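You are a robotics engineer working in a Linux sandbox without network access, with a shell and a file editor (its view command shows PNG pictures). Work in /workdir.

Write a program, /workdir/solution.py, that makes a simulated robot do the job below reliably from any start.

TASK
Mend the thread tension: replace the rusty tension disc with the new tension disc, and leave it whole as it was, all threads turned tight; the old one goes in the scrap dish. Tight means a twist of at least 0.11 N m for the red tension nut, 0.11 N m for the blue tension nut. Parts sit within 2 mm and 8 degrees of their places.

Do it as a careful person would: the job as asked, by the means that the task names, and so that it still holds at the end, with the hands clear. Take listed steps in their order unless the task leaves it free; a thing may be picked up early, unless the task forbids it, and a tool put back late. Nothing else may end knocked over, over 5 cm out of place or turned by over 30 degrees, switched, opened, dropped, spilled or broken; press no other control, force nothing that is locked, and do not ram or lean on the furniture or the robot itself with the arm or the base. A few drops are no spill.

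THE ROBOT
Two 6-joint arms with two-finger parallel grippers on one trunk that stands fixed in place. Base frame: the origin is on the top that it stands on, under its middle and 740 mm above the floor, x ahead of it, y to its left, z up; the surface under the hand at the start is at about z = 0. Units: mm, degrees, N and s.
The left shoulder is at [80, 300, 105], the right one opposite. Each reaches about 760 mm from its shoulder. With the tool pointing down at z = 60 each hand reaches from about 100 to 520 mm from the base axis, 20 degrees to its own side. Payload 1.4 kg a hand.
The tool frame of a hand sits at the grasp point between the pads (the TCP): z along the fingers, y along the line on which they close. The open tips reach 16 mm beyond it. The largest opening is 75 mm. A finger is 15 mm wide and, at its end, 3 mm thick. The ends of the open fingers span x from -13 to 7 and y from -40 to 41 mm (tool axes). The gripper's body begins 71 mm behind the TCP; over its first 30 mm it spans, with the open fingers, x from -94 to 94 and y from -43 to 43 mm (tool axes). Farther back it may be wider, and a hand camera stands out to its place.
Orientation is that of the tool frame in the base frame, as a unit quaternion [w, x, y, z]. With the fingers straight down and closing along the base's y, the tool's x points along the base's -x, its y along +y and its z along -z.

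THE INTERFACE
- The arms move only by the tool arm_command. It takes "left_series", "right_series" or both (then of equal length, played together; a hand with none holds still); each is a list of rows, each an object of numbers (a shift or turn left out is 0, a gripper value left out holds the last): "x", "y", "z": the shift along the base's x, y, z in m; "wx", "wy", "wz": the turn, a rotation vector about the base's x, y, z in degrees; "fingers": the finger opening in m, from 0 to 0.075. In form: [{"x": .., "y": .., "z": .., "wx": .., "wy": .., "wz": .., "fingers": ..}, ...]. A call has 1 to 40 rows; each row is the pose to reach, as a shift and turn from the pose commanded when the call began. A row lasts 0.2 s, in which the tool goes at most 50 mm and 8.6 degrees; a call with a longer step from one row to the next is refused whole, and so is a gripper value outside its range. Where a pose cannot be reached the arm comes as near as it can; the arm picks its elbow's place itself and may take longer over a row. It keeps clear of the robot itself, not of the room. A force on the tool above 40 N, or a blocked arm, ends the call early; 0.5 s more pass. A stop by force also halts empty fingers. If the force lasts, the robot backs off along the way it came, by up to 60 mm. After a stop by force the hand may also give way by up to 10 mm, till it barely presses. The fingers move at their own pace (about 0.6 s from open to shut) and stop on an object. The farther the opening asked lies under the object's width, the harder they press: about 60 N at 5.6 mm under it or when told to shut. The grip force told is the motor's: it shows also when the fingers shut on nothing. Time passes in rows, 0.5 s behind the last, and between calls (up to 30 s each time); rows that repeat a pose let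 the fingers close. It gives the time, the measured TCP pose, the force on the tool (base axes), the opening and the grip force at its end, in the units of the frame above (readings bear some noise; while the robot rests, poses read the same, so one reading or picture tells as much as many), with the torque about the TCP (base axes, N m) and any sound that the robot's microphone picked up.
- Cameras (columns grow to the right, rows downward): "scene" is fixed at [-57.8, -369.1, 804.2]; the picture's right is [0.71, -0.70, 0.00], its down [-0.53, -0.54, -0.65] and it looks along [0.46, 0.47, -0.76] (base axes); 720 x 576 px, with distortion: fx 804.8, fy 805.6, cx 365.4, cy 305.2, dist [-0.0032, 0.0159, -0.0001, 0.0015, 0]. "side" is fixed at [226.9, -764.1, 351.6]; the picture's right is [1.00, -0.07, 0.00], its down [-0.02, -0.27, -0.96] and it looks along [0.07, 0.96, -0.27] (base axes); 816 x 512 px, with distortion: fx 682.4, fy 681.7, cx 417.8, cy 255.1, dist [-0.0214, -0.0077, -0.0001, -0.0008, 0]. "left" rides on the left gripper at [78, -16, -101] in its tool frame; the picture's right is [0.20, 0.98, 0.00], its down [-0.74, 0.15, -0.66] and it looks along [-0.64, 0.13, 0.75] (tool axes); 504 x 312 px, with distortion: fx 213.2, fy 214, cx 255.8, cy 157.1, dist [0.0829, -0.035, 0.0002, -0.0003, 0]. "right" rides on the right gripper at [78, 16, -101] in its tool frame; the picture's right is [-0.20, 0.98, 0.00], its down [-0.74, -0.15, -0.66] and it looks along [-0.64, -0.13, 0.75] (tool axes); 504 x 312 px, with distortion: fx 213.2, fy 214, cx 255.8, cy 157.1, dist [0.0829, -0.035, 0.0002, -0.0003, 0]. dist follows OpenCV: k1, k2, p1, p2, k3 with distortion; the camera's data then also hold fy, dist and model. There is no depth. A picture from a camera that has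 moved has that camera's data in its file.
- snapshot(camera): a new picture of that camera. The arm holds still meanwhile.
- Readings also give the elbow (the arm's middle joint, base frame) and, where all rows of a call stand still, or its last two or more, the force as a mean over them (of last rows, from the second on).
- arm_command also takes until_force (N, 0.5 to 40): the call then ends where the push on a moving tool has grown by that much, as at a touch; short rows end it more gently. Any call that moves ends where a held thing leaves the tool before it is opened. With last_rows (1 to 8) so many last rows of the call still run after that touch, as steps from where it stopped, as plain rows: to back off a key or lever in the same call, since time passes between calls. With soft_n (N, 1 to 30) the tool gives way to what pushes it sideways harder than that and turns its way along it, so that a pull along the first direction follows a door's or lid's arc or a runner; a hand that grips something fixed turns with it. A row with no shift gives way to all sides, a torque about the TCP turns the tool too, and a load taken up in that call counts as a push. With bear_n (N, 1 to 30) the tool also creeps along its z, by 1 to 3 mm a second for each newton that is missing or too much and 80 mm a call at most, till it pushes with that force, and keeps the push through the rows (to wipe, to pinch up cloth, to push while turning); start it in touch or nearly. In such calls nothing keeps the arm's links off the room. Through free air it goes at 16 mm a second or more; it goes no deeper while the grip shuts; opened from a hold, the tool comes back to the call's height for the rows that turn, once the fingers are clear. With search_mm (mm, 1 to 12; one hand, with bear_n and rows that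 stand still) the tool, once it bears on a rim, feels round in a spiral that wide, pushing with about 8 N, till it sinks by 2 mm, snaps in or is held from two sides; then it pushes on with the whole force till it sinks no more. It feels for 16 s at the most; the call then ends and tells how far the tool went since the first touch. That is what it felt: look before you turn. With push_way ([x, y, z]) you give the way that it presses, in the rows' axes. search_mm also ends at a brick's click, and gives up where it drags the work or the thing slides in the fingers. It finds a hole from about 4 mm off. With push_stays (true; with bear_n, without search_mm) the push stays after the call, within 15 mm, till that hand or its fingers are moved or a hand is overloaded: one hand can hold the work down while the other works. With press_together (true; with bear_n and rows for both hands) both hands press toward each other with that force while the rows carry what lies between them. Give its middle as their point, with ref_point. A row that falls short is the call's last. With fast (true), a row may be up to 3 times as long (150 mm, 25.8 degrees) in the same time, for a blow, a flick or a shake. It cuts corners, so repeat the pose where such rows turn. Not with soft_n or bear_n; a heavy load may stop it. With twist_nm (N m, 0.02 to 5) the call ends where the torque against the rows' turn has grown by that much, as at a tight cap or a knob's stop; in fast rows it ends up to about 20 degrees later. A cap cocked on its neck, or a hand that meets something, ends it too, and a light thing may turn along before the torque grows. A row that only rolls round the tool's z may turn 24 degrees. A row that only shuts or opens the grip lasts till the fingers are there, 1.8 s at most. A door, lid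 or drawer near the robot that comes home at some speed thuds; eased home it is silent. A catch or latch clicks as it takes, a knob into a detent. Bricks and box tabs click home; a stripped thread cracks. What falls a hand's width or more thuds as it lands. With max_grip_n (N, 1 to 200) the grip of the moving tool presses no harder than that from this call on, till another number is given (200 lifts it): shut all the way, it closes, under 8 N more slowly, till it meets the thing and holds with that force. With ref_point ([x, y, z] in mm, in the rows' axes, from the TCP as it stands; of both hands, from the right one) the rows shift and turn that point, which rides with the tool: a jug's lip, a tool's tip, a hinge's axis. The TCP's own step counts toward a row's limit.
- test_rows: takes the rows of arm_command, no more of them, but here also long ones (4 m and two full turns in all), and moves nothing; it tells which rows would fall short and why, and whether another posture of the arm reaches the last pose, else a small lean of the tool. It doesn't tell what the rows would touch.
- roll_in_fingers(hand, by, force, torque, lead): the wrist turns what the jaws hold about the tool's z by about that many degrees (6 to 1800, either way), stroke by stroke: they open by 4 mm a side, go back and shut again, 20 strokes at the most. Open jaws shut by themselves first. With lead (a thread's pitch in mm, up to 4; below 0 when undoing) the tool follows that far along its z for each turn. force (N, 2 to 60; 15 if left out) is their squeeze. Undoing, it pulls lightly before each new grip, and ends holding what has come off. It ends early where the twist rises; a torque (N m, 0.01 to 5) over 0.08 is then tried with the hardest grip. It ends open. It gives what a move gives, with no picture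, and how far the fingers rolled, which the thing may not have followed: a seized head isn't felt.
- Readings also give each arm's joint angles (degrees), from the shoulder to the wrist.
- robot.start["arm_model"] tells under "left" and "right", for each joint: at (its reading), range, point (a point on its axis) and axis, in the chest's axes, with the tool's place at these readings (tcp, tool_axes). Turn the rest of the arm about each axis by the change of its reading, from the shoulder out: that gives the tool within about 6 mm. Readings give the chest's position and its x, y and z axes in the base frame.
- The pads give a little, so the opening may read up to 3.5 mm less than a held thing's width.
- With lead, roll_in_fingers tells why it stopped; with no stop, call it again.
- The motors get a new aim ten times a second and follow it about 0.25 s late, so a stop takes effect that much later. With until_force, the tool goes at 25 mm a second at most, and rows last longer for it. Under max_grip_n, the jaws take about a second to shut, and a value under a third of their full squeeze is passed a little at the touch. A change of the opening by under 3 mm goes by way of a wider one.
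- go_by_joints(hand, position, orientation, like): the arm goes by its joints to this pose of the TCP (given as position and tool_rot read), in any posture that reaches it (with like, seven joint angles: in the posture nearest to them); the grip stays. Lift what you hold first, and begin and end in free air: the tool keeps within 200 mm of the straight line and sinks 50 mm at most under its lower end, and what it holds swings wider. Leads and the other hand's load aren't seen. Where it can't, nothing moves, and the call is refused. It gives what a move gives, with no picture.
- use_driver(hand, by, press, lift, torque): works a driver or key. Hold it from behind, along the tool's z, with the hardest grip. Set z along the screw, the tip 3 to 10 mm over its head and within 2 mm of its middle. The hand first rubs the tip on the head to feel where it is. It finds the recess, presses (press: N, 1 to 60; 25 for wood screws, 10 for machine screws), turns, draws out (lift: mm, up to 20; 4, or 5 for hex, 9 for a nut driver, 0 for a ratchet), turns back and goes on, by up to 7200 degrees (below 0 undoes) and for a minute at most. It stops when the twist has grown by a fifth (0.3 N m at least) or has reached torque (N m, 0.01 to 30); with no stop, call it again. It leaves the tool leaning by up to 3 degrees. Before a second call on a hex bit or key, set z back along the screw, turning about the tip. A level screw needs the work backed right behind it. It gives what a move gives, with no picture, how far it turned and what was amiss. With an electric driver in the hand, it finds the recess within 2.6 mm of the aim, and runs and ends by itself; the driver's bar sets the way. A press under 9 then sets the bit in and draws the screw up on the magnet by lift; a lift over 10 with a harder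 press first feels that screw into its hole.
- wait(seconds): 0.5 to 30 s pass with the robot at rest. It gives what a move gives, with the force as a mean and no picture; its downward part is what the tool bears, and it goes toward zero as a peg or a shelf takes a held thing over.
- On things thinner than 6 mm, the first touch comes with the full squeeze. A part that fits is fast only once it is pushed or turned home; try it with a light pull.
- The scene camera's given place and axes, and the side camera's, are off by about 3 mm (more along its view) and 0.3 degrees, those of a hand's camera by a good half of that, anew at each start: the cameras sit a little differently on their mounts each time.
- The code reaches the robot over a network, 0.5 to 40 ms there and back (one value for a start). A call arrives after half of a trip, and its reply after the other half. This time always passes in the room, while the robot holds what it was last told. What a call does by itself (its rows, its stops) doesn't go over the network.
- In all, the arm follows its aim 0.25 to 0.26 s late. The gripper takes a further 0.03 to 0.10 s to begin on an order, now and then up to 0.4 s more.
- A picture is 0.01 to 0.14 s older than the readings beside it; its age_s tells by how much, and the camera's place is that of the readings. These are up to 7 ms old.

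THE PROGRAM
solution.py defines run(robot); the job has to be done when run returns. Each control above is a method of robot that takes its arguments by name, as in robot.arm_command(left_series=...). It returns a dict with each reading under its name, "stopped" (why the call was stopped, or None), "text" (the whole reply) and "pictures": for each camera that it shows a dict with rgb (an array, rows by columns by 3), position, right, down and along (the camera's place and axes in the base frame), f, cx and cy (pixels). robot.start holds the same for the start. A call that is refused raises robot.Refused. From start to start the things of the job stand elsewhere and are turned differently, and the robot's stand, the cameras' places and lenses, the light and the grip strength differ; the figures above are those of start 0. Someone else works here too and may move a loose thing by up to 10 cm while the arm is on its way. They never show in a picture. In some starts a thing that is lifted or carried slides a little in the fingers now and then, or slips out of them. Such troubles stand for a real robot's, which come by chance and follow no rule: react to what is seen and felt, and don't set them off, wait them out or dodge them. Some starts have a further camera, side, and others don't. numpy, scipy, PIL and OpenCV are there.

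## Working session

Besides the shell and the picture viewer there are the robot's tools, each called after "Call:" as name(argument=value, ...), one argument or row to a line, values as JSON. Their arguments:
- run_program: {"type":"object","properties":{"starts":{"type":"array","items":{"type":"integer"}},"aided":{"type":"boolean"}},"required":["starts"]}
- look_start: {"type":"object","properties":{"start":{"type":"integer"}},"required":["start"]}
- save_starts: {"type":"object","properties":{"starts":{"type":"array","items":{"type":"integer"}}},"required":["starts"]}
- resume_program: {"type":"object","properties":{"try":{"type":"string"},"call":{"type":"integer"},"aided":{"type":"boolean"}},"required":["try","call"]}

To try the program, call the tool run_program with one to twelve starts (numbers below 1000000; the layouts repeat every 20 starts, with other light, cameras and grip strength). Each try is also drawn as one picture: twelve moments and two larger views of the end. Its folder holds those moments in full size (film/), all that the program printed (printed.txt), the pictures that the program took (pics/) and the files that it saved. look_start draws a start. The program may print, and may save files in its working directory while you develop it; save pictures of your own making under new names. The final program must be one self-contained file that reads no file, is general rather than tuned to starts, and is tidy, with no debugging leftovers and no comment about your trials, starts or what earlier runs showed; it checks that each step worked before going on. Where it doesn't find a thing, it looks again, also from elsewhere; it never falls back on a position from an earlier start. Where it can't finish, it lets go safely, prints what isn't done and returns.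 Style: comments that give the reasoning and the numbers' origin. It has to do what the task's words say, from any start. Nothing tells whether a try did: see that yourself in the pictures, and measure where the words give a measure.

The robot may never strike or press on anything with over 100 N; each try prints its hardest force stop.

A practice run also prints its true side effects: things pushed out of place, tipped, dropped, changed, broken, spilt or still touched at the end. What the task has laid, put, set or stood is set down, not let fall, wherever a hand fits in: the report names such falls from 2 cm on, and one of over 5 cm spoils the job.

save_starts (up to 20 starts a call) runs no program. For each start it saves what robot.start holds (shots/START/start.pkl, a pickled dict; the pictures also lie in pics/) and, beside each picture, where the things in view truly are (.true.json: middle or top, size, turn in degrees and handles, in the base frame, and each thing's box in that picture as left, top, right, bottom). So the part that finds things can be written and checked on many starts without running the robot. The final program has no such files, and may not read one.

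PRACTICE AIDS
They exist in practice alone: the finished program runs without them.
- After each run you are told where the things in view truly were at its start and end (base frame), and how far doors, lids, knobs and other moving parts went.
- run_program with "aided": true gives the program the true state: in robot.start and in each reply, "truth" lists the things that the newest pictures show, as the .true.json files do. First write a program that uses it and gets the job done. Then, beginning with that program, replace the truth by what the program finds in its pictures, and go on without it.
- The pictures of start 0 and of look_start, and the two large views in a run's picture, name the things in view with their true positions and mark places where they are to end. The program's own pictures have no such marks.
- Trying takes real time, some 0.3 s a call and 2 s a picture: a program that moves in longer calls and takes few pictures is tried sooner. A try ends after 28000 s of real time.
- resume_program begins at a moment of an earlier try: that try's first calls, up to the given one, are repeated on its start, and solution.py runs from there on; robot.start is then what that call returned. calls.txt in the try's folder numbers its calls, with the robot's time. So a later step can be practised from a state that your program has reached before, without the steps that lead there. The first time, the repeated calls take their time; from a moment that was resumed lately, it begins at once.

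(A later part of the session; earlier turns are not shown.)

```bash
cd /workdir; cat src/e_job.py
```

```text
# ---------------------------------------------------------------- the job

# foot: its height on the post. below: how far under its foot the fingertips may go there without
# meeting a wider part. width: the opening read on it. rims: radius and height of its outline, far
# from the camera and near it.
Part = namedtuple("Part", "name foot height below width rims")
NUT = Part("red nut", 92, 15, 0.5, 23.6, ((12, 13.7), (12, 3.9)))
WASHER = Part("washer", 88, 4, 2.5, 20, ((10.3, 4), (10.5, 0)))
SPRING = Part("spring", 70, 18, -5, 16.5, ((6.3, 18), (10, 0)))
CUP = Part("cup", 67, 7, -0.8, 27.7, ((14.4, 7), (14.4, 7)))
FELT = Part("felt pad", 63, 4, -0.8, 26.5, ((14, 4), (14, 0)))
UPPER_DISC = Part("upper disc", 59.5, 3.5, 0.5, 30.8, ((16, 3.5), (16, 2.5)))
RUSTY_DISC = Part("rusty disc", 56, 3.5, 1.5, 30.8, ((16, 1), (16.3, 0)))
NEW_DISC = RUSTY_DISC._replace(name="new disc")
STACK = (NUT, WASHER, SPRING, CUP, FELT, UPPER_DISC)       # what lies over the rusty disc, top down

# A place for a part: on which thing, where on it, and the top of the post or pin there.
Site = namedtuple("Site", "thing xy top")
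POST = Site("block", RED_POST, 104.0)
BLUE_SITE = Site("block", BLUE_POST, 104.0)
PEG_SEAT, PIN_TOP, TRAY_FLOOR, DISH_FLOOR = 20.0, 31.4, 6.2, 4.0
CLEAR = 118                  # fingertips and load pass over the nuts (107 mm) at this height
HARD = 200                   # no limit on the squeeze
SLIDE = 8                    # a part may hang so much lower in the fingers than it was gripped
OPEN = 42                    # 5 mm a side round the widest part
TIPS = np.array([0, 0, TIP])
# The tool's yaw from each thing's. At the block the fingers then close 20 degrees off the line of
# the posts, which keeps them clear of the thread guide and the blue nut in the camera's view.
FACING = {"block": 70, "tray": 90}
STROKE = 112                 # the wrist turns 118 degrees either way
LEAD = 2 * STROKE / 360      # mm a stroke, at a pitch of 1 mm
# The twist reads about 0.05 N m of the wrist's own friction, and scatters by as much again.
TIGHT = 0.26


class Job:
    def __init__(self, robot):
        self.robot, self.hand = robot, Hand(robot)
        self.arm = self.hand.arm
        self.base = self.arm.points[0] * [1, 1, 0]
        self.part, self.foot = None, TIPS          # what is held, and its foot in the tool frame
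        self.lies = {}                             # part's name: site, and its foot there

    # -- finding things

    def survey(self):
        """Look over the table from above, till the block and the tray are known."""
        hand = self.hand
        for radius, bearing, yaw in ((220, -40, -40), (220, 0, 0), (220, -70, -70), (300, -50, -20),
                                     (150, 0, 0), (150, -40, -40), (300, 0, 0), (220, 35, 35),
                                     (150, -70, -70), (300, -70, -70), (300, 30, 30)):
            hand.go(self.base + turn(bearing * UP) @ [radius, 0, 165], upright(yaw))
            picture = hand.snap()
            for thing in ("block", "tray"):
                if thing in hand.known:
                    hand.track(picture, thing)
                else:
                    hand.recognise(picture, thing)
            if len(hand.known) == 2:
                return
        raise Trouble("the %s is nowhere to be seen" % min({"block", "tray"} - hand.known))

    def look(self, thing):
        """Take a picture and follow the thing in it. False if it had to be found anew."""
        self.picture = self.hand.snap()
        if self.hand.track(self.picture, thing):
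            return True
        if not self.hand.recognise(self.picture, thing):
            self.hand.known.discard(thing)
        return False

    def find_new_disc(self):
        """It lies on the one peg whose shoulder does not show."""
        unseen = list(range(len(PEGS)))
        for peg in sorted(unseen, key=lambda peg: PEGS[peg][::-1] @ [10, -1]):
            if peg in unseen:
                self.approach(Site("tray", PEGS[peg], PIN_TOP))
                shares = bare_pegs(self.picture, self.hand.camera("tray"))
                unseen = [peg for peg in unseen if peg not in shares]
                if min(shares.values(), default=1) < 0.5:
                    return min(shares, key=shares.get)
        raise Trouble("the new disc is not on the tray")

    # -- moving

    def pose_at(self, site, z, spot, yaw=None):
        """The upright pose that brings a spot of the tool frame to the height z over a site."""
        if yaw is None:
            yaw = self.hand.state[PLACE[site.thing]][2] + FACING[site.thing]
            # Low and near its base the hand only fits with the camera turned aside (by test_rows).
            if site.thing == "tray" and length(self.hand.point(site.thing, site.xy, 0) - self.base) < 190:
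                yaw = self.bearing(site) + 38
        return self.hand.point(site.thing, site.xy, z) - upright(yaw) @ spot, upright(yaw)

    def miss(self, site, z, spot):
        """How far that spot now is from there, in the base frame."""
        tcp, tool = self.hand.pose()
        return tcp + tool @ spot - self.hand.point(site.thing, site.xy, z)

    def bearing(self, site):
        return heading(self.hand.point(site.thing, site.xy, 0) - self.base)

    def go(self, tcp, tool, step=30, **options):
        done = self.hand.go(tcp, tool, step, **options)
        if self.part and abs(self.arm.opening - self.part.width) > 4:
            raise Trouble("the %s slipped out of the fingers" % self.part.name)
        return done

    def rise(self, step=10):
        """Straight up, till fingers and load are clear of everything."""
        tcp, tool = self.hand.pose(joints=self.arm.aim)
        lift = CLEAR + max(TIP, self.foot[2]) - tcp[2]
        if lift > 2:
            self.go(tcp + lift * UP, tool, step)

    def approach(self, site, yaw=None):
        """Come to stand high over a site, and see that it is still there."""
        for _ in range(4):
            self.rise()
            if site.thing not in self.hand.known:
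                self.survey()
            self.go(*self.pose_at(site, CLEAR, self.foot * [1, 1, 0] + [0, 0, max(TIP, self.foot[2])], yaw))
            if self.look(site.thing):
                return
        raise Trouble("the %s cannot be followed in the pictures" % site.thing)

    def settle(self, site, z, spot, across, up, yaw=None):
        """Shake the arm into place and look, till it is within these limits or gets no nearer."""
        for attempt in range(6):
            self.go(*self.pose_at(site, z, spot, yaw), step=12, shake=SHAKE)
            if not self.look(site.thing):
                self.approach(site, yaw)
                continue
            miss = self.miss(site, z, spot) / (1 + 0.1 * attempt)
            if length(miss[:2]) < across and abs(miss[2]) < up:
                return
        if length(self.miss(site, z, spot)) > 4.5:
            raise Trouble("the hand does not come to its place over the %s" % site.thing)

    # -- taking and leaving

    def hold(self, part, foot):
        self.part, self.foot = part, foot
        self.hand.load = None
        if part:
            ring = circle(np.zeros(2), part.rims[1][0] + 2, 16)[0]
            self.hand.load = foot + np.vstack([np.c_[ring, np.full(16, z)] for z in (1, -part.height - 1)])

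    def take(self, part, site, z, below):
        """Grip the part whose foot is at z, so hard that it cannot pivot, and draw it off its post or pin."""
        for _ in range(4):
            self.approach(site)
            self.settle(site, z - below, TIPS + [0.5, 0, 0], 1.5, 0.5)
            self.hand.set_fingers(0, max_grip_n=HARD)
            if abs(self.arm.opening - part.width) < 2.2:
                foot = -self.hand.pose()[1].T @ self.miss(site, z, np.zeros(3))
                self.hold(part, foot * [1, 0, 1])
                if site is not POST or self.comes_alone():
                    self.go(*self.pose_at(site, site.top + 5, self.foot), step=4, free=False)
                    return
                self.go(*self.pose_at(site, z - 1, self.foot), step=4, free=False)
            self.let_go()
        raise Trouble("the %s is not where it should be" % part.name)

    def comes_alone(self):
        """Lift the held part to the post's end, and see that the stack under it has stayed down."""
        self.go(*self.pose_at(POST, POST.top - 5, self.foot), step=4, free=False)
        if self.part is RUSTY_DISC:
            return True
        self.look("block")
        rust = rust_heights(self.picture, self.hand.camera("block"))
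        # Only the rusty disc's edge shows, at 54 to 60 mm, till the upper disc bares its face.
        return all(rust[:1 if self.part is UPPER_DISC else None] < 66)

    def check_load(self):
        """See in the last picture where the part lies in the fingers."""
        shift = find_held(self.picture, self.hand.mount(), self.part, self.foot)
        # Picture and reckoning are about equally good; a bigger gap means that it has slid.
        self.hold(self.part, self.foot + [shift if abs(shift) > 1.5 else shift / 2, 0, 0])

    def thread(self, site):
        """Bring the held part's hole onto the post or pin, and some way down it."""
        for bias in (0, 0, 1, -1, 2, -2, 0):
            self.check_load()
            # Going down, and more so bearing down, the soft arm creeps away from its base.
            inward = self.pose_at(site, 0, TIPS)[1].T @ turn(self.bearing(site) * UP) @ [-1, 0, 0]
            spot = self.foot + [bias, 0, 0]
            self.settle(site, site.top + 4, spot - 0.3 * inward, 0.55, 1.5)
            self.go(*self.pose_at(site, site.top - 4, spot - 0.3 * inward), step=1.5, free=False)
            if self.miss(site, site.top, spot)[2] > -1.7:            # it sits on the top: wiggle
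                self.go(*self.pose_at(site, site.top - 4, spot - 1.3 * inward), shake=SHAKE, free=False)
            over = self.miss(site, site.top, spot)[2]
            if over < -1.7:
                depth = 7 if self.part is NUT and site is POST else 10      # the thread starts 6 mm down
                self.go(*self.pose_at(site, site.top - depth, spot), step=2, free=False)
                if self.miss(site, site.top, spot)[2] < -depth / 2:
                    return
            elif over > 1.5:
                # It has slid down in the fingers, along the line of sight, where pictures tell little.
                sight = (self.foot - MOUNT_PLACE) * [1, 0, 1]
                self.hold(self.part, self.foot + over * sight / sight[2])
            self.go(*self.pose_at(site, site.top + 6, self.foot), step=3)
            self.look(site.thing)
        raise Trouble("the %s does not go onto its %s" % (self.part.name, "post" if site is POST else "peg"))

    def let_go(self):
        self.hand.set_fingers(OPEN)
        self.hold(None, TIPS)

    def lay_aside(self, site):
        """Set the held part down on a peg, or on the tray's floor."""
        part, seat = self.part, PEG_SEAT if site.top == PIN_TOP else TRAY_FLOOR
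        self.approach(site)
        if site.top == PIN_TOP:
            self.thread(site)
        else:
            self.check_load()
            self.settle(site, seat + 6, self.foot, 2, 2)
        self.go(*self.pose_at(site, seat - 0.7, self.foot), step=2, free=False)
        miss = self.miss(site, seat, self.foot)
        if miss[2] > SLIDE:
            raise Trouble("the %s does not come to rest on the tray" % part.name)
        self.let_go()
        shift = (turn(-self.hand.state[PLACE["tray"]][2] * UP) @ miss)[:2]
        if site.top == PIN_TOP:              # the pin leaves it 1.3 mm of play
            shift *= min(1, 1.3 / length(shift))
        self.lies[part.name] = site._replace(xy=site.xy + shift), seat

    def put_on_post(self):
        part = self.part
        self.approach(POST)
        self.thread(POST)
        # The tips stop short of the part underneath; from there it slides 3 mm at most.
        lowest = part.foot + max(0, TIP - self.foot[2] - part.below)
        self.go(*self.pose_at(POST, lowest, self.foot), step=4, free=False)
        if self.miss(POST, lowest, self.foot)[2] > SLIDE:
            raise Trouble("the %s sticks on the post" % part.name)
        self.let_go()

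    def scrap(self):
        """Set the held disc down in the scrap dish."""
        hand = self.hand
        self.rise()
        middle = None
        for radius, bearing in ((350, -55), (350, -75), (220, -35), (330, -30), (200, 0), (200, 30)):
            self.go(self.base + turn(bearing * UP) @ [radius, 0, 160], upright(bearing))
            found = find_dish(hand.snap(), hand.camera())
            if found:
                middle = found[0]
                break
        if middle is None:
            raise Trouble("the scrap dish is nowhere to be seen")
        for _ in range(4):
            # Rolled, the wrist reaches 60 mm farther before the tool must lean, and its camera is out of the way.
            far = length(middle - self.base[:2]) > 400
            yaw = heading(middle - self.base[:2]) + (100 if far else 0)
            tcp, tool = np.r_[middle, CLEAR + TIP + 12], upright(yaw)
            hand.roll(hand.pose(joints=self.arm.aim)[0], heading(hand.pose()[0] - self.base) + (100 if far else 0))
            self.arm.swing(hand.joints_for(tcp, tool))
            found = find_dish(hand.snap(), hand.camera())
            if not found:
                raise Trouble("the scrap dish is lost from sight")
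            moved, middle = length(found[0] - middle), found[0]
            if moved < 25:
                break
        above = self.arm.aim
        low = hand.joints_for(np.r_[middle, DISH_FLOOR + TIP], tool)
        lean = np.arccos(-hand.pose(joints=low)[1][2, 2])
        path = [above]
        for z in np.r_[np.linspace(CLEAR, 25, 7), np.linspace(20, DISH_FLOOR, 5)] + 17 * np.sin(lean):
            path.append(hand.joints_for(np.r_[middle, z + TIP], tool, path[-1]))
        self.arm.play(path[1:], free=False)
        if abs(self.arm.opening - self.part.width) > 4:
            raise Trouble("the %s slipped out of the fingers" % self.part.name)
        self.let_go()
        self.arm.play(path[-3::-1])
        self.arm.swing(hand.joints_for(*self.pose_at(POST, CLEAR + 12, TIPS, self.bearing(POST))))

    # -- the nuts

    def regrip_nut(self, site, z, yaw, squeeze):
        """Open, turn the hand back round the nut whose foot is at z, and shut it again."""
        self.hand.set_fingers(36)
        self.hand.roll(*self.axis(site, z, yaw))
        self.hand.set_fingers(0, max_grip_n=squeeze)
        if abs(self.arm.opening - NUT.width) > 2:
            raise Trouble("the fingers do not find the nut")

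    def axis(self, site, z, yaw):
        return self.hand.point(site.thing, site.xy, z - NUT.below + TIP), self.bearing(site) + yaw

    def unscrew(self):
        """Undo the red nut, pulling lightly at each stroke, till it comes up with the hand."""
        hand = self.hand
        self.approach(POST)
        self.settle(POST, NUT.foot - NUT.below, TIPS, 1.5, 1)
        for yaw in (STROKE, -STROKE):      # seen from both ends of a stroke, the wrist's errors show
            hand.roll(*self.axis(POST, NUT.foot, yaw))
            self.look("block")
        hand.red_nut_on = False
        ease = np.zeros(3)
        for stroke in range(16):
            z = min(NUT.foot + stroke * LEAD, POST.top - 6)
            self.regrip_nut(POST, z, -STROKE, 30)
            tcp, yaw = self.axis(POST, z + LEAD, STROKE)
            hand.roll(tcp + ease + 4 * UP, yaw, free=False)
            # Pulled sideways the nut binds on the post, so aim where the nut itself has put the hand.
            lag = hand.pose()[0] - tcp
            ease = lag * [1, 1, 0]
            if lag[2] > 1.2:
                hand.roll(tcp + ease + 10 * UP, yaw, shake=SHAKE, free=False)
                if (hand.pose()[0] - tcp)[2] > 4.5 and abs(self.arm.opening - NUT.width) < 2:
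                    self.hold(NUT, TIPS - [0, 0, NUT.below])
                    self.rise(4)
                    hand.roll(hand.pose(joints=self.arm.aim)[0], self.bearing(POST))
                    return
                hand.roll(tcp + ease, yaw, free=False)
        raise Trouble("the red nut does not come off")

    def screw_on(self):
        self.approach(POST)
        self.thread(POST)
        z = POST.top - 6
        self.hold(None, TIPS)
        for stroke in range(16):
            z = max(z - LEAD, NUT.foot)
            push = 2 if stroke < 2 else 0
            turned = self.hand.roll(*self.axis(POST, z - push, -STROKE), free=False, twist_nm=0.17, max_grip_n=25)
            if (not turned or self.twist() > 0.16) and self.tighten(POST):
                return
            self.regrip_nut(POST, z, STROKE, 25)
        raise Trouble("the red nut does not get tight")

    def twist(self):
        return self.arm.reply["left_ft_torque"][2]

    def tighten(self, site):
        """With the hardest grip, turn a nut on in small steps. True once it bears the twist."""
        yaw = 100
        self.hand.set_fingers(36)
        self.hand.roll(*self.axis(site, NUT.foot + 1, yaw), shake=SHAKE)
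        self.regrip_nut(site, NUT.foot + 1, yaw, HARD)
        twists = [0]
        while yaw > 40:
            yaw -= 2 if twists[-1] > 0.17 else 4
            self.hand.roll(*self.axis(site, NUT.foot + 1, yaw), step=5, free=False)
            twists.append(self.twist())
            if min(twists[-2:]) > TIGHT:
                self.hand.set_fingers(OPEN)
                return True
        return False

    def check_blue_nut(self):
        self.approach(BLUE_SITE, self.bearing(BLUE_SITE) + 70)
        self.settle(BLUE_SITE, NUT.foot, TIPS, 1.5, 1, self.bearing(BLUE_SITE) + 70)
        if not any(self.tighten(BLUE_SITE) for _ in range(3)):
            raise Trouble("the blue nut does not get tight")

    # -- the whole

    def stow_right_arm(self):
        """It has no part in the job, and stands over where the dish may be."""
        rows = [{"x": -0.11 * share, "y": -0.2 * share, "z": 0.02 * share, "wz": -30 * share}
                for share in np.linspace(0, 1, 8)[1:]]
        self.robot.arm_command(right_series=rows)

    def remove(self, part):
        if part is NUT:
            self.unscrew()
        else:
            self.take(part, POST, part.foot, part.below)
        if part is RUSTY_DISC:
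            self.scrap()
        elif part is SPRING:               # its bore would slip over a peg's shoulder
            self.lay_aside(Site("tray", np.zeros(2), 0))
        else:
            peg = self.pegs.pop(0)
            self.lay_aside(Site("tray", PEGS[peg], PIN_TOP))
            self.hand.taken[peg] = part.height

    def replace(self, part):
        site, z = self.lies[part.name]
        self.take(part, site, z, -3 if part is SPRING else 0.5 if part in (NUT, UPPER_DISC) else 2)
        self.hand.taken = {peg: height for peg, height in self.hand.taken.items() if length(PEGS[peg] - site.xy) > 10}
        if part is NUT:
            self.screw_on()
            self.hand.red_nut_on = True
        else:
            self.put_on_post()

    def prepare(self):
        hand = self.hand
        self.stow_right_arm()
        hand.go(self.base + [270, 0, 160], upright(0), opening=OPEN)
        hand.track(hand.snap(), "fingers")
        self.survey()
        new = self.find_new_disc()
        hand.taken[new] = NEW_DISC.height
        self.lies[NEW_DISC.name] = Site("tray", PEGS[new], PIN_TOP), PEG_SEAT
        # The arm is at its best some 270 mm from its base.
        self.pegs = sorted(set(range(len(PEGS))) - {new},
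                           key=lambda peg: abs(length(hand.point("tray", PEGS[peg], 0) - self.base) - 270))

    def steps(self):
        return ([("find the block, the tray and the new disc", self.prepare)]
                + [("take off the " + part.name, partial(self.remove, part)) for part in STACK + (RUSTY_DISC,)]
                + [("put on the " + part.name, partial(self.replace, part)) for part in (NEW_DISC,) + STACK[::-1]]
                + [("tighten the blue nut", self.check_blue_nut)])

    def withdraw(self):
        """Set down what is still held, on the tray's floor, and lift the hand clear."""
        try:
            if self.part and abs(self.arm.opening - self.part.width) < 4:
                self.lay_aside(Site("tray", np.array([-60.0, 0.0]), 0))
        finally:
            self.let_go()
            self.rise()


def run(robot):
    job = Job(robot)
    steps = job.steps()
    try:
        try:
            while steps:
                steps[0][1]()
                steps.pop(0)
        finally:
            job.withdraw()
    except (Trouble, robot.Refused) as trouble:
        print("Stopped: %s." % trouble)
    print("Not done: %s." % "; ".join(name for name, _ in steps) if steps else "Done.")
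```

```bash
cd /workdir; cat src/b_vision.py
```

```text
# ---------------------------------------------------------------- outlines
# An outline is a row of points on a thing's silhouette, each with its tangent
# and its outward direction. Sizes were measured in calibrated pictures, as the
# edges appear there (rounded corners make them a little smaller than drawn).

# Weights of R, G and B that make the inside of an outline the brighter side.
BRIGHT, DARK = (0.33, 0.34, 0.33), (0, -1, 0)
RED, BLUE = (1, -1, 0), (-1, 0, 1)
WOOD, WOOD_ON_GREEN = (1, 0, -1), (1, -0.5, -0.5)

# Block frame: x from the red post to the blue one, origin on the table.
RED_POST, BLUE_POST = np.array([-45.0, 0.0]), np.array([45.0, 0.0])
RED_DOT, BLUE_DOT = np.array([-45.0, -28.0]), np.array([45.0, -28.0])
DOT_Z, NUT_Z = 29.3, 101.0
# Tray frame: two rows of four pegs, 60 mm by 70 mm apart.
PEGS = [np.array([x, y]) for y in (-35.0, 35.0) for x in (-90.0, -30.0, 30.0, 90.0)]
TIP = 15.05                  # the fingers' flat ends, along the tool's z


def circle(centre, radius, count):
    angle = (np.arange(count) + 0.5) * 2 * np.pi / count
    out = np.c_[np.cos(angle), np.sin(angle)]
    return centre + radius * out, out


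def rectangle(half_x, half_y, corner, apart, rounded=False):
    """Points about so far apart; sharp corners are left out."""
    points, outs = [], []
    along_x = np.linspace(-1, 1, int(2 * half_x / apart)) * (half_x - corner - 1)
    along_y = np.linspace(-1, 1, int(2 * half_y / apart)) * (half_y - corner - 1)
    for side in (1, -1):
        points += [(x, side * half_y) for x in along_x] + [(side * half_x, y) for y in along_y]
        outs += [(0, side)] * len(along_x) + [(side, 0)] * len(along_y)
    if rounded:
        arc, out = circle(np.zeros(2), corner, 24)
        points += list(arc + np.sign(out) * [half_x - corner, half_y - corner])
        outs += list(out)
    return np.array(points, float), np.array(outs, float)


def prism(shape, near_z, far_z, eye):
    """Seen from above, an upright prism ends at its foot on the near side, at its top beyond."""
    points, out = shape
    near = ((eye[:2] - points) * out).sum(1) > 0
    zero = np.zeros(len(points))
    return (np.c_[points, np.where(near, near_z, far_z)],
            np.c_[-out[:, 1], out[:, 0], zero], np.c_[out, zero])


def flanks(centre, radius, low, high, eye, count):
    """The two upright silhouette lines of a cylinder."""
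    to_eye = eye[:2] - centre
    spread = np.arccos(min(1.0, radius / length(to_eye)))
    angle = np.repeat(np.arctan2(to_eye[1], to_eye[0]) + np.array([spread, -spread]), count)
    out = np.c_[np.cos(angle), np.sin(angle), 0 * angle]
    z = np.tile(low + (high - low) * (np.arange(count) + 0.5) / count, 2)
    return np.c_[centre + radius * out[:, :2], z], np.tile(UP, (2 * count, 1)), out


def in_line_of_sight(points, eye, centre, radius, low, high):
    """Which points have this upright cylinder before or behind them."""
    ray = eye - points
    ends = np.sort(np.clip((np.array([[low], [high]]) - points[:, 2]) / ray[:, 2], -1e3, 1), 0)
    nearest = ((centre - points[:, :2]) * ray[:, :2]).sum(1) / (ray[:, :2] ** 2).sum(1)
    along = np.clip(nearest, ends[0], ends[1])[:, None]
    return np.linalg.norm(points[:, :2] + along * ray[:, :2] - centre, axis=1) < radius


class Outlines:
    """All outline points of a thing that are clear of its own other bodies."""

    def __init__(self, lines, bodies, eye):
        # lines: (kind, colour weights, outline, index of the body it belongs to)
        counts = [len(line[2][0]) for line in lines]
        points, tangents, outs = (np.vstack([line[2][i] for line in lines]) for i in range(3))
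        kinds, weights, owners = (np.repeat([line[i] for line in lines], counts, 0) for i in (0, 1, 3))
        clear = np.ones(len(points), bool)
        for index, body in enumerate(bodies):
            clear &= (owners == index) | ~in_line_of_sight(points, eye, *body)
        self.points, self.tangents, self.outs = points[clear], tangents[clear], outs[clear]
        self.kinds, self.weights = kinds[clear], weights[clear]


def block_outlines(eye, red_nut_on):
    lines = [("plate", BRIGHT, prism(rectangle(87.9, 37.85, 12.3, 4, True), 22.0, 28.0, eye), -1)]
    bodies = []
    for post, dot, colour in ((RED_POST, RED_DOT, RED), (BLUE_POST, BLUE_DOT, BLUE)):
        lines.append(("dot", colour, prism(circle(dot, 4.62, 20), DOT_Z, DOT_Z, eye), -1))
        # The stack, the wire thread guide behind it, and the nut.
        bodies += [(post, 17.5, 28, 75), (post, 12, 75, 93), (post + [0, 30], 5, 28, 58),
                   (post, 13.5, 92, 107)]
        if red_nut_on or colour is BLUE:
            own = len(bodies) - 1
            lines += [("nut", colour, prism(circle(post, 12.04, 36), 95.9, 105.7, eye), own),
                      ("nut", colour, flanks(post, 12.04, 95.9, 105.7, eye, 3), own)]
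    return Outlines(lines, bodies, eye)


def tray_outlines(eye, taken):
    points, out = rectangle(124.85, 69.95, 3, 2.5)
    lines = [(kind, WOOD_ON_GREEN, prism((points[own], out[own]), 0.7, 9.05, eye), -1)
             for kind, own in (("end", out[:, 0] != 0), ("side", out[:, 1] != 0))]
    bodies = []
    for index, peg in enumerate(PEGS):
        own = len(bodies)
        bodies.append((peg, 9, 6, 20))
        if index in taken:
            bodies.append((peg, 17.5, 19, 20 + max(12, taken[index])))
            continue
        bodies.append((peg, 3.8, 20, 32))
        lines += [("peg", WOOD, prism(circle(peg, 7.4, 20), 6.35, 19.25, eye), own),
                  ("peg", WOOD, flanks(peg, 7.4, 6.35, 19.25, eye, 4), own),
                  ("pin", WOOD, prism(circle(peg, 2.23, 10), 19.25, 30.3, eye), own + 1)]
    return Outlines(lines, bodies, eye)


def finger_outlines(opening):
    """Tool frame. Per edge: its ends (y counted from the pad), points, outward direction."""
    edges = [((-28.79, 0.82, -12), (-8.39, 0.09, 11), 14, (-0.8, 0, 0.6)),
             ((-3, 0.25, TIP), (4, 0.25, TIP), 6, (0, 0, 1)),
             ((6.07, 0.6, TIP), (6.07, 1.4, TIP), 3, (0.7, 0, 0.7)),
             ((6.8, 2.9, 13), (6.9, 6.56, -8), 14, (0, 1, 0))]
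    lines = []
    for mirror in np.array([[1, 1, 1], [1, -1, 1]]):
        for first, last, count, out in edges:
            points = (np.linspace(first, last, count) + [0, opening / 2, 0]) * mirror
            tangent = (points[-1] - points[0]) / length(points[-1] - points[0])
            outline = points, np.tile(tangent, (count, 1)), np.tile(out * mirror, (count, 1))
            lines.append(("finger", DARK, outline, -1))
    return Outlines(lines, [], None)


def finger_hulls(opening):
    """Corners of the convex pieces of the two fingers, in the tool frame."""
    pieces = ([(6, 0, 15), (-4, 0, 15), (7, 3, 14), (7, 6.5, -8), (-29, 0, -12)],
              [(7, 6.5, -8), (-29, 0, -12), (-50, 0, -42), (10, 0, -72), (10, 22, -50), (10, 23, -72)])
    return [(np.array(piece) + [0, opening / 2, 0]) * [1, side, 1]
            for piece in pieces for side in (1, -1)]


# ---------------------------------------------------------------- pictures

class Picture:
    """A picture of the hand's camera, with its colour cast taken out."""

    def __init__(self, data):
        self.data = data
        rgb = data["rgb"].astype(np.float32)
        # The gripper's body is neutral grey and always fills the bottom middle.
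        grey = np.median(rgb[285:305, 170:290].reshape(-1, 3), 0)
        self.rgb = rgb * (grey.mean() / grey)
        self.height, self.width = rgb.shape[:2]
        self.covered = np.zeros(rgb.shape[:2], np.uint8)
        self.covered[240:, 90:440] = 1

    def pixels(self, points):
        """Pixels of points given in the camera's axes."""
        k1, k2, p1, p2 = self.data["dist"][:4]
        depth = np.maximum(points[..., 2], 1e-3)
        x, y = points[..., 0] / depth, points[..., 1] / depth
        r2 = np.minimum(x * x + y * y, 2.5)       # the lens model holds only inside the picture
        scale = 1 + k1 * r2 + k2 * r2 * r2
        u = x * scale + 2 * p1 * x * y + p2 * (r2 + 2 * x * x)
        v = y * scale + p1 * (r2 + 2 * y * y) + 2 * p2 * x * y
        return np.stack([self.data["cx"] + self.data["f"] * u, self.data["cy"] + self.data["fy"] * v], -1)

    def on_plane(self, pixel, camera, z):
        """Where a pixel's ray meets the level plane z."""
        data = self.data
        lens = np.array([[data["f"], 0, data["cx"]], [0, data["fy"], data["cy"]], [0, 0, 1]])
        flat = cv2.undistortPoints(np.array([[pixel]], float), lens, np.array(data["dist"]))[0, 0]
        eye, axes = camera
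        ray = axes @ np.r_[flat, 1]
        return eye + ray * (z - eye[2]) / min(ray[2], -1e-3)

    def cover(self, points):
        """Mark the hull of these points (camera axes) as hiding what lies behind."""
        hull = cv2.convexHull(np.round(self.pixels(points)).astype(np.int32))
        cv2.fillConvexPoly(self.covered, hull, 1)
        cv2.polylines(self.covered, [hull], True, 1, 7)

    def shows(self, points, pixels, behind_fingers=True):
        u, v = pixels[..., 0], pixels[..., 1]
        inside = ((points[..., 2] > 20) & (u > 4) & (u < self.width - 5) & (v > 4) & (v < self.height - 5))
        if behind_fingers:
            inside &= self.covered[np.clip(v, 0, self.height - 1).astype(int),
                                   np.clip(u, 0, self.width - 1).astype(int)] == 0
        return inside

    def sample(self, pixels, image=None):
        pixels = np.clip(pixels, -10, 1000).astype(np.float32)
        return cv2.remap(self.rgb if image is None else image, pixels[..., 0], pixels[..., 1],
                         cv2.INTER_LINEAR, borderMode=cv2.BORDER_REPLICATE)

    def mask(self, colour):
        """Pixels of one of the job's plain colours, by ratios that shading leaves alone."""
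        r, g, b = np.moveaxis(cv2.GaussianBlur(self.rgb, (0, 0), 0.8), -1, 0) + 5
        found = {"red": (r > 1.9 * g) & (r > 1.9 * b) & (g < 1.35 * b),
                 "blue": (b > 1.4 * r) & (b > 1.2 * g),
                 "wood": (r > 1.4 * b) & (r - g > 0.25 * (r - b)) & (r - g < 0.65 * (r - b)),
                 "green": (g > 1.12 * r) & (g > 1.08 * b)}[colour]
        return (found & (self.covered == 0)).astype(np.uint8)

    def from_above(self, image, camera, z, grid):
        """An image laid onto the plane z at the grid's x and y; zero where it shows nothing."""
        eye, axes = camera
        points = (np.dstack([grid, np.full(grid.shape[:2], z)]) - eye) @ axes
        pixels = self.pixels(points)
        return self.sample(pixels, image.astype(np.float32)) * self.shows(points, pixels)

    def edges(self, outlines, camera, reach, behind_fingers=True):
        """Seek each outline point's edge along its normal, up to reach pixels either way.

        Gives which points are in view, the edges' pixels, the normals, and the
        steps in colour (zero where there is no edge).
        """
        eye, axes = camera
        points = (outlines.points - eye) @ axes
        pixels = self.pixels(points)
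        along = self.pixels(points + 0.1 * outlines.tangents @ axes) - pixels
        along /= np.maximum(np.linalg.norm(along, axis=1), 1e-9)[:, None]
        normals = np.c_[along[:, 1], -along[:, 0]]
        outward = self.pixels(points + 0.1 * outlines.outs @ axes) - pixels
        normals *= np.sign((normals * outward).sum(1))[:, None]
        seen = self.shows(points, pixels, behind_fingers)

        steps = np.arange(-reach - 2, reach + 2.01, 0.5)
        line = pixels[:, None] + steps[None, :, None] * normals[:, None]
        colours = sum(self.sample(line + side * along[:, None]) for side in (-0.8, 0, 0.8)) / 3
        value = (colours * outlines.weights[:, None]).sum(-1)
        drop = (value[:, :-4] + value[:, 1:-3] - value[:, 3:-1] - value[:, 4:]) / 2
        steps = steps[2:-2]
        nearness = 1 - 0.3 * (steps[1:-1] / (reach + 1)) ** 2
        best, rows = np.argmax(drop[:, 1:-1] * nearness, 1) + 1, np.arange(len(drop))
        before, peak, after = (drop[rows, best + i] for i in (-1, 0, 1))
        bend = np.minimum(before - 2 * peak + after, -1e-6)
        offsets = steps[best] + 0.5 * np.clip(0.5 * (before - after) / bend, -1, 1)
        found = seen & (peak > 5) & (peak >= before) & (peak >= after)     # grain stays under 5
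        return seen, pixels + offsets[:, None] * normals, normals, peak * found


# ---------------------------------------------------------------- first guesses

CELL = 2.5
TABLE_GRID = np.dstack(np.meshgrid(np.arange(0, 560, CELL), np.arange(-420, 620, CELL), indexing="ij"))


def guess_block(picture, camera):
    """Poses (x, y, yaw) that put a red and a blue blob on the nuts or the dots, best first."""
    marks = {}
    for colour, post, dot in (("red", RED_POST, RED_DOT), ("blue", BLUE_POST, BLUE_DOT)):
        marks[colour] = []
        _, _, stats, centres = cv2.connectedComponentsWithStats(picture.mask(colour))
        for area, centre in zip(stats[1:, 4], centres[1:]):
            for own, z, face in ((post, NUT_Z, 560.0), (dot, DOT_Z, 55.0)):      # mm^2 seen aslant
                place = picture.on_plane(centre, camera, z)
                depth = (place - camera[0]) @ camera[1][:, 2]
                misfit = abs(np.log(area * (depth / picture.data["f"]) ** 2 / face))
                if misfit < 1 and area > 8:
                    marks[colour].append((own, place[:2], misfit))
    guesses = []
    for red_own, red, red_misfit in marks["red"]:
        for blue_own, blue, blue_misfit in marks["blue"]:
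            stretch = abs(length(blue - red) - length(blue_own - red_own))
            if stretch < 20:             # a camera 6 degrees off stretches the pair that much
                yaw = heading(blue - red) - heading(blue_own - red_own)
                middle = (red + blue) / 2 - turn(yaw * UP)[:2, :2] @ (red_own + blue_own) / 2
                misfit = stretch / 10 + red_misfit + blue_misfit + 2 * (red_own[1] != blue_own[1])
                guesses.append((misfit, np.r_[middle, (yaw + 270) % 360 - 270]))
    return [pose for _, pose in sorted(guesses, key=lambda guess: guess[0])[:4]]


def guess_tray(picture, camera):
    """Poses that lay the rim and pegs on wood colour, and the floor on no table green."""
    wood = cv2.GaussianBlur(picture.from_above(picture.mask("wood"), camera, 11, TABLE_GRID), (0, 0), 1.5)
    green = picture.from_above(picture.mask("green"), camera, 11, TABLE_GRID)
    if wood.sum() * CELL ** 2 < 1200:           # less than a third of the rim
        return []
    span = np.arange(-150, 151, CELL)
    patch = np.dstack(np.meshgrid(span, span, indexing="ij"))
    guesses = []
    for yaw in range(-180, 0, 4):               # the tray looks the same after half a turn
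        own = patch @ turn(yaw * UP)[:2, :2]
        edge = np.maximum(np.abs(own[..., 0]) - 122, np.abs(own[..., 1]) - 67)
        pegs = np.min([np.linalg.norm(own - peg, axis=-1) for peg in PEGS], 0)
        wooden = ((np.abs(edge) < 5) | (pegs < 10)).astype(np.float32)
        score = (cv2.filter2D(wood, -1, wooden, borderType=cv2.BORDER_CONSTANT)
                 - 0.3 * cv2.filter2D(green, -1, (edge < -6).astype(np.float32), borderType=cv2.BORDER_CONSTANT))
        best = np.unravel_index(np.argmax(score), score.shape)
        guesses.append((-score[best], np.r_[TABLE_GRID[best], yaw]))
    return [pose for _, pose in sorted(guesses, key=lambda guess: guess[0])[:3]]


def find_dish(picture, camera):
    """Middle of the scrap dish, and the share of its face that shows red; None if there is none.

    Seen on the plane at half its height, the dish is a red box of some 130 by 115 mm.
    """
    red = picture.from_above(picture.mask("red"), camera, 15, TABLE_GRID)
    seen = picture.from_above(np.ones(picture.covered.shape), camera, 15, TABLE_GRID)
    span = np.arange(-110, 111, CELL)
    patch = np.dstack(np.meshgrid(span, span, indexing="ij"))
    found = []
    for yaw in range(0, 180, 10):
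        box = (np.abs(patch @ turn(yaw * UP)[:2, :2]) < [65, 57]).all(-1).astype(np.float32)
        # What stands before the dish is not red either, so that counts less than red does.
        score = cv2.filter2D(red - 0.3 * (seen - red), -1, box / box.sum(), borderType=cv2.BORDER_CONSTANT)
        best = np.unravel_index(np.argmax(cv2.GaussianBlur(score, (0, 0), 2)), score.shape)
        found.append((score[best], TABLE_GRID[best]))
    share, middle = max(found, key=lambda item: item[0])
    return (middle, share) if share > 0.3 else None


def rust_heights(picture, camera):
    """Heights at which rust colour shows on the side of the red post's stack (block frame)."""
    eye, axes = camera
    angles = np.radians(heading(eye[:2] - RED_POST) + np.linspace(-40, 40, 15))
    heights = np.arange(50, 96, 0.5)
    points = np.stack(np.broadcast_arrays(RED_POST[0] + 16 * np.cos(angles), RED_POST[1] + 16 * np.sin(angles),
                                          heights[:, None]), -1)
    r, g, _ = picture.sample(picture.pixels((points - eye) @ axes)).mean(1).T
    rust = (r - g) / (r + g)                 # 0.15 to 0.3 on the disc, under 0.05 on steel and felt
    return heights[rust > max(0.08, 0.6 * rust.max())]


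def bare_pegs(picture, camera):
    """For each peg in view, how much of its shoulder shows as wood (tray frame)."""
    eye, axes = camera
    shares = {}
    for index, peg in enumerate(PEGS):
        points = (np.c_[circle(peg, 5.8, 16)[0], np.full(16, 19.5)] - eye) @ axes
        pixels = picture.pixels(points)
        if picture.shows(points, pixels).all():
            shares[index] = picture.sample(pixels[None], picture.mask("wood").astype(np.float32)).mean()
    return shares


def rim_arcs(part):
    """Points, from the foot's middle along the tool's axes, and tangents of a part's far and near rim."""
    points, tangents = [], []
    for (radius, height), angles in zip(part.rims, (np.linspace(120, 240, 19), np.linspace(-55, 55, 10))):
        cos, sin = np.cos(np.radians(angles)), np.sin(np.radians(angles))
        points.append(np.c_[radius * cos, radius * sin, np.full(len(cos), -height)])
        tangents.append(np.c_[-sin, cos, 0 * cos])
    return np.vstack(points), np.vstack(tangents)


def find_held(picture, camera, part, foot):
    """How far a held part lies from where it is thought to be, along the tool's x."""
    eye, axes = camera
    points, tangents = rim_arcs(part)
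    shifts = np.arange(-6, 6.01, 0.1)
    places = (points + foot + shifts[:, None, None] * [1, 0, 0] - eye) @ axes
    pixels = picture.pixels(places)
    along = picture.pixels(places + 0.1 * tangents @ axes) - pixels
    normals = along[..., ::-1] * [1, -1] / np.linalg.norm(along, axis=-1, keepdims=True)
    steps = np.linalg.norm(picture.sample(pixels + 0.8 * normals) - picture.sample(pixels - 0.8 * normals), axis=-1)
    return shifts[np.argmax(np.sqrt(steps).mean(1) - 0.04 * shifts ** 2)]
```

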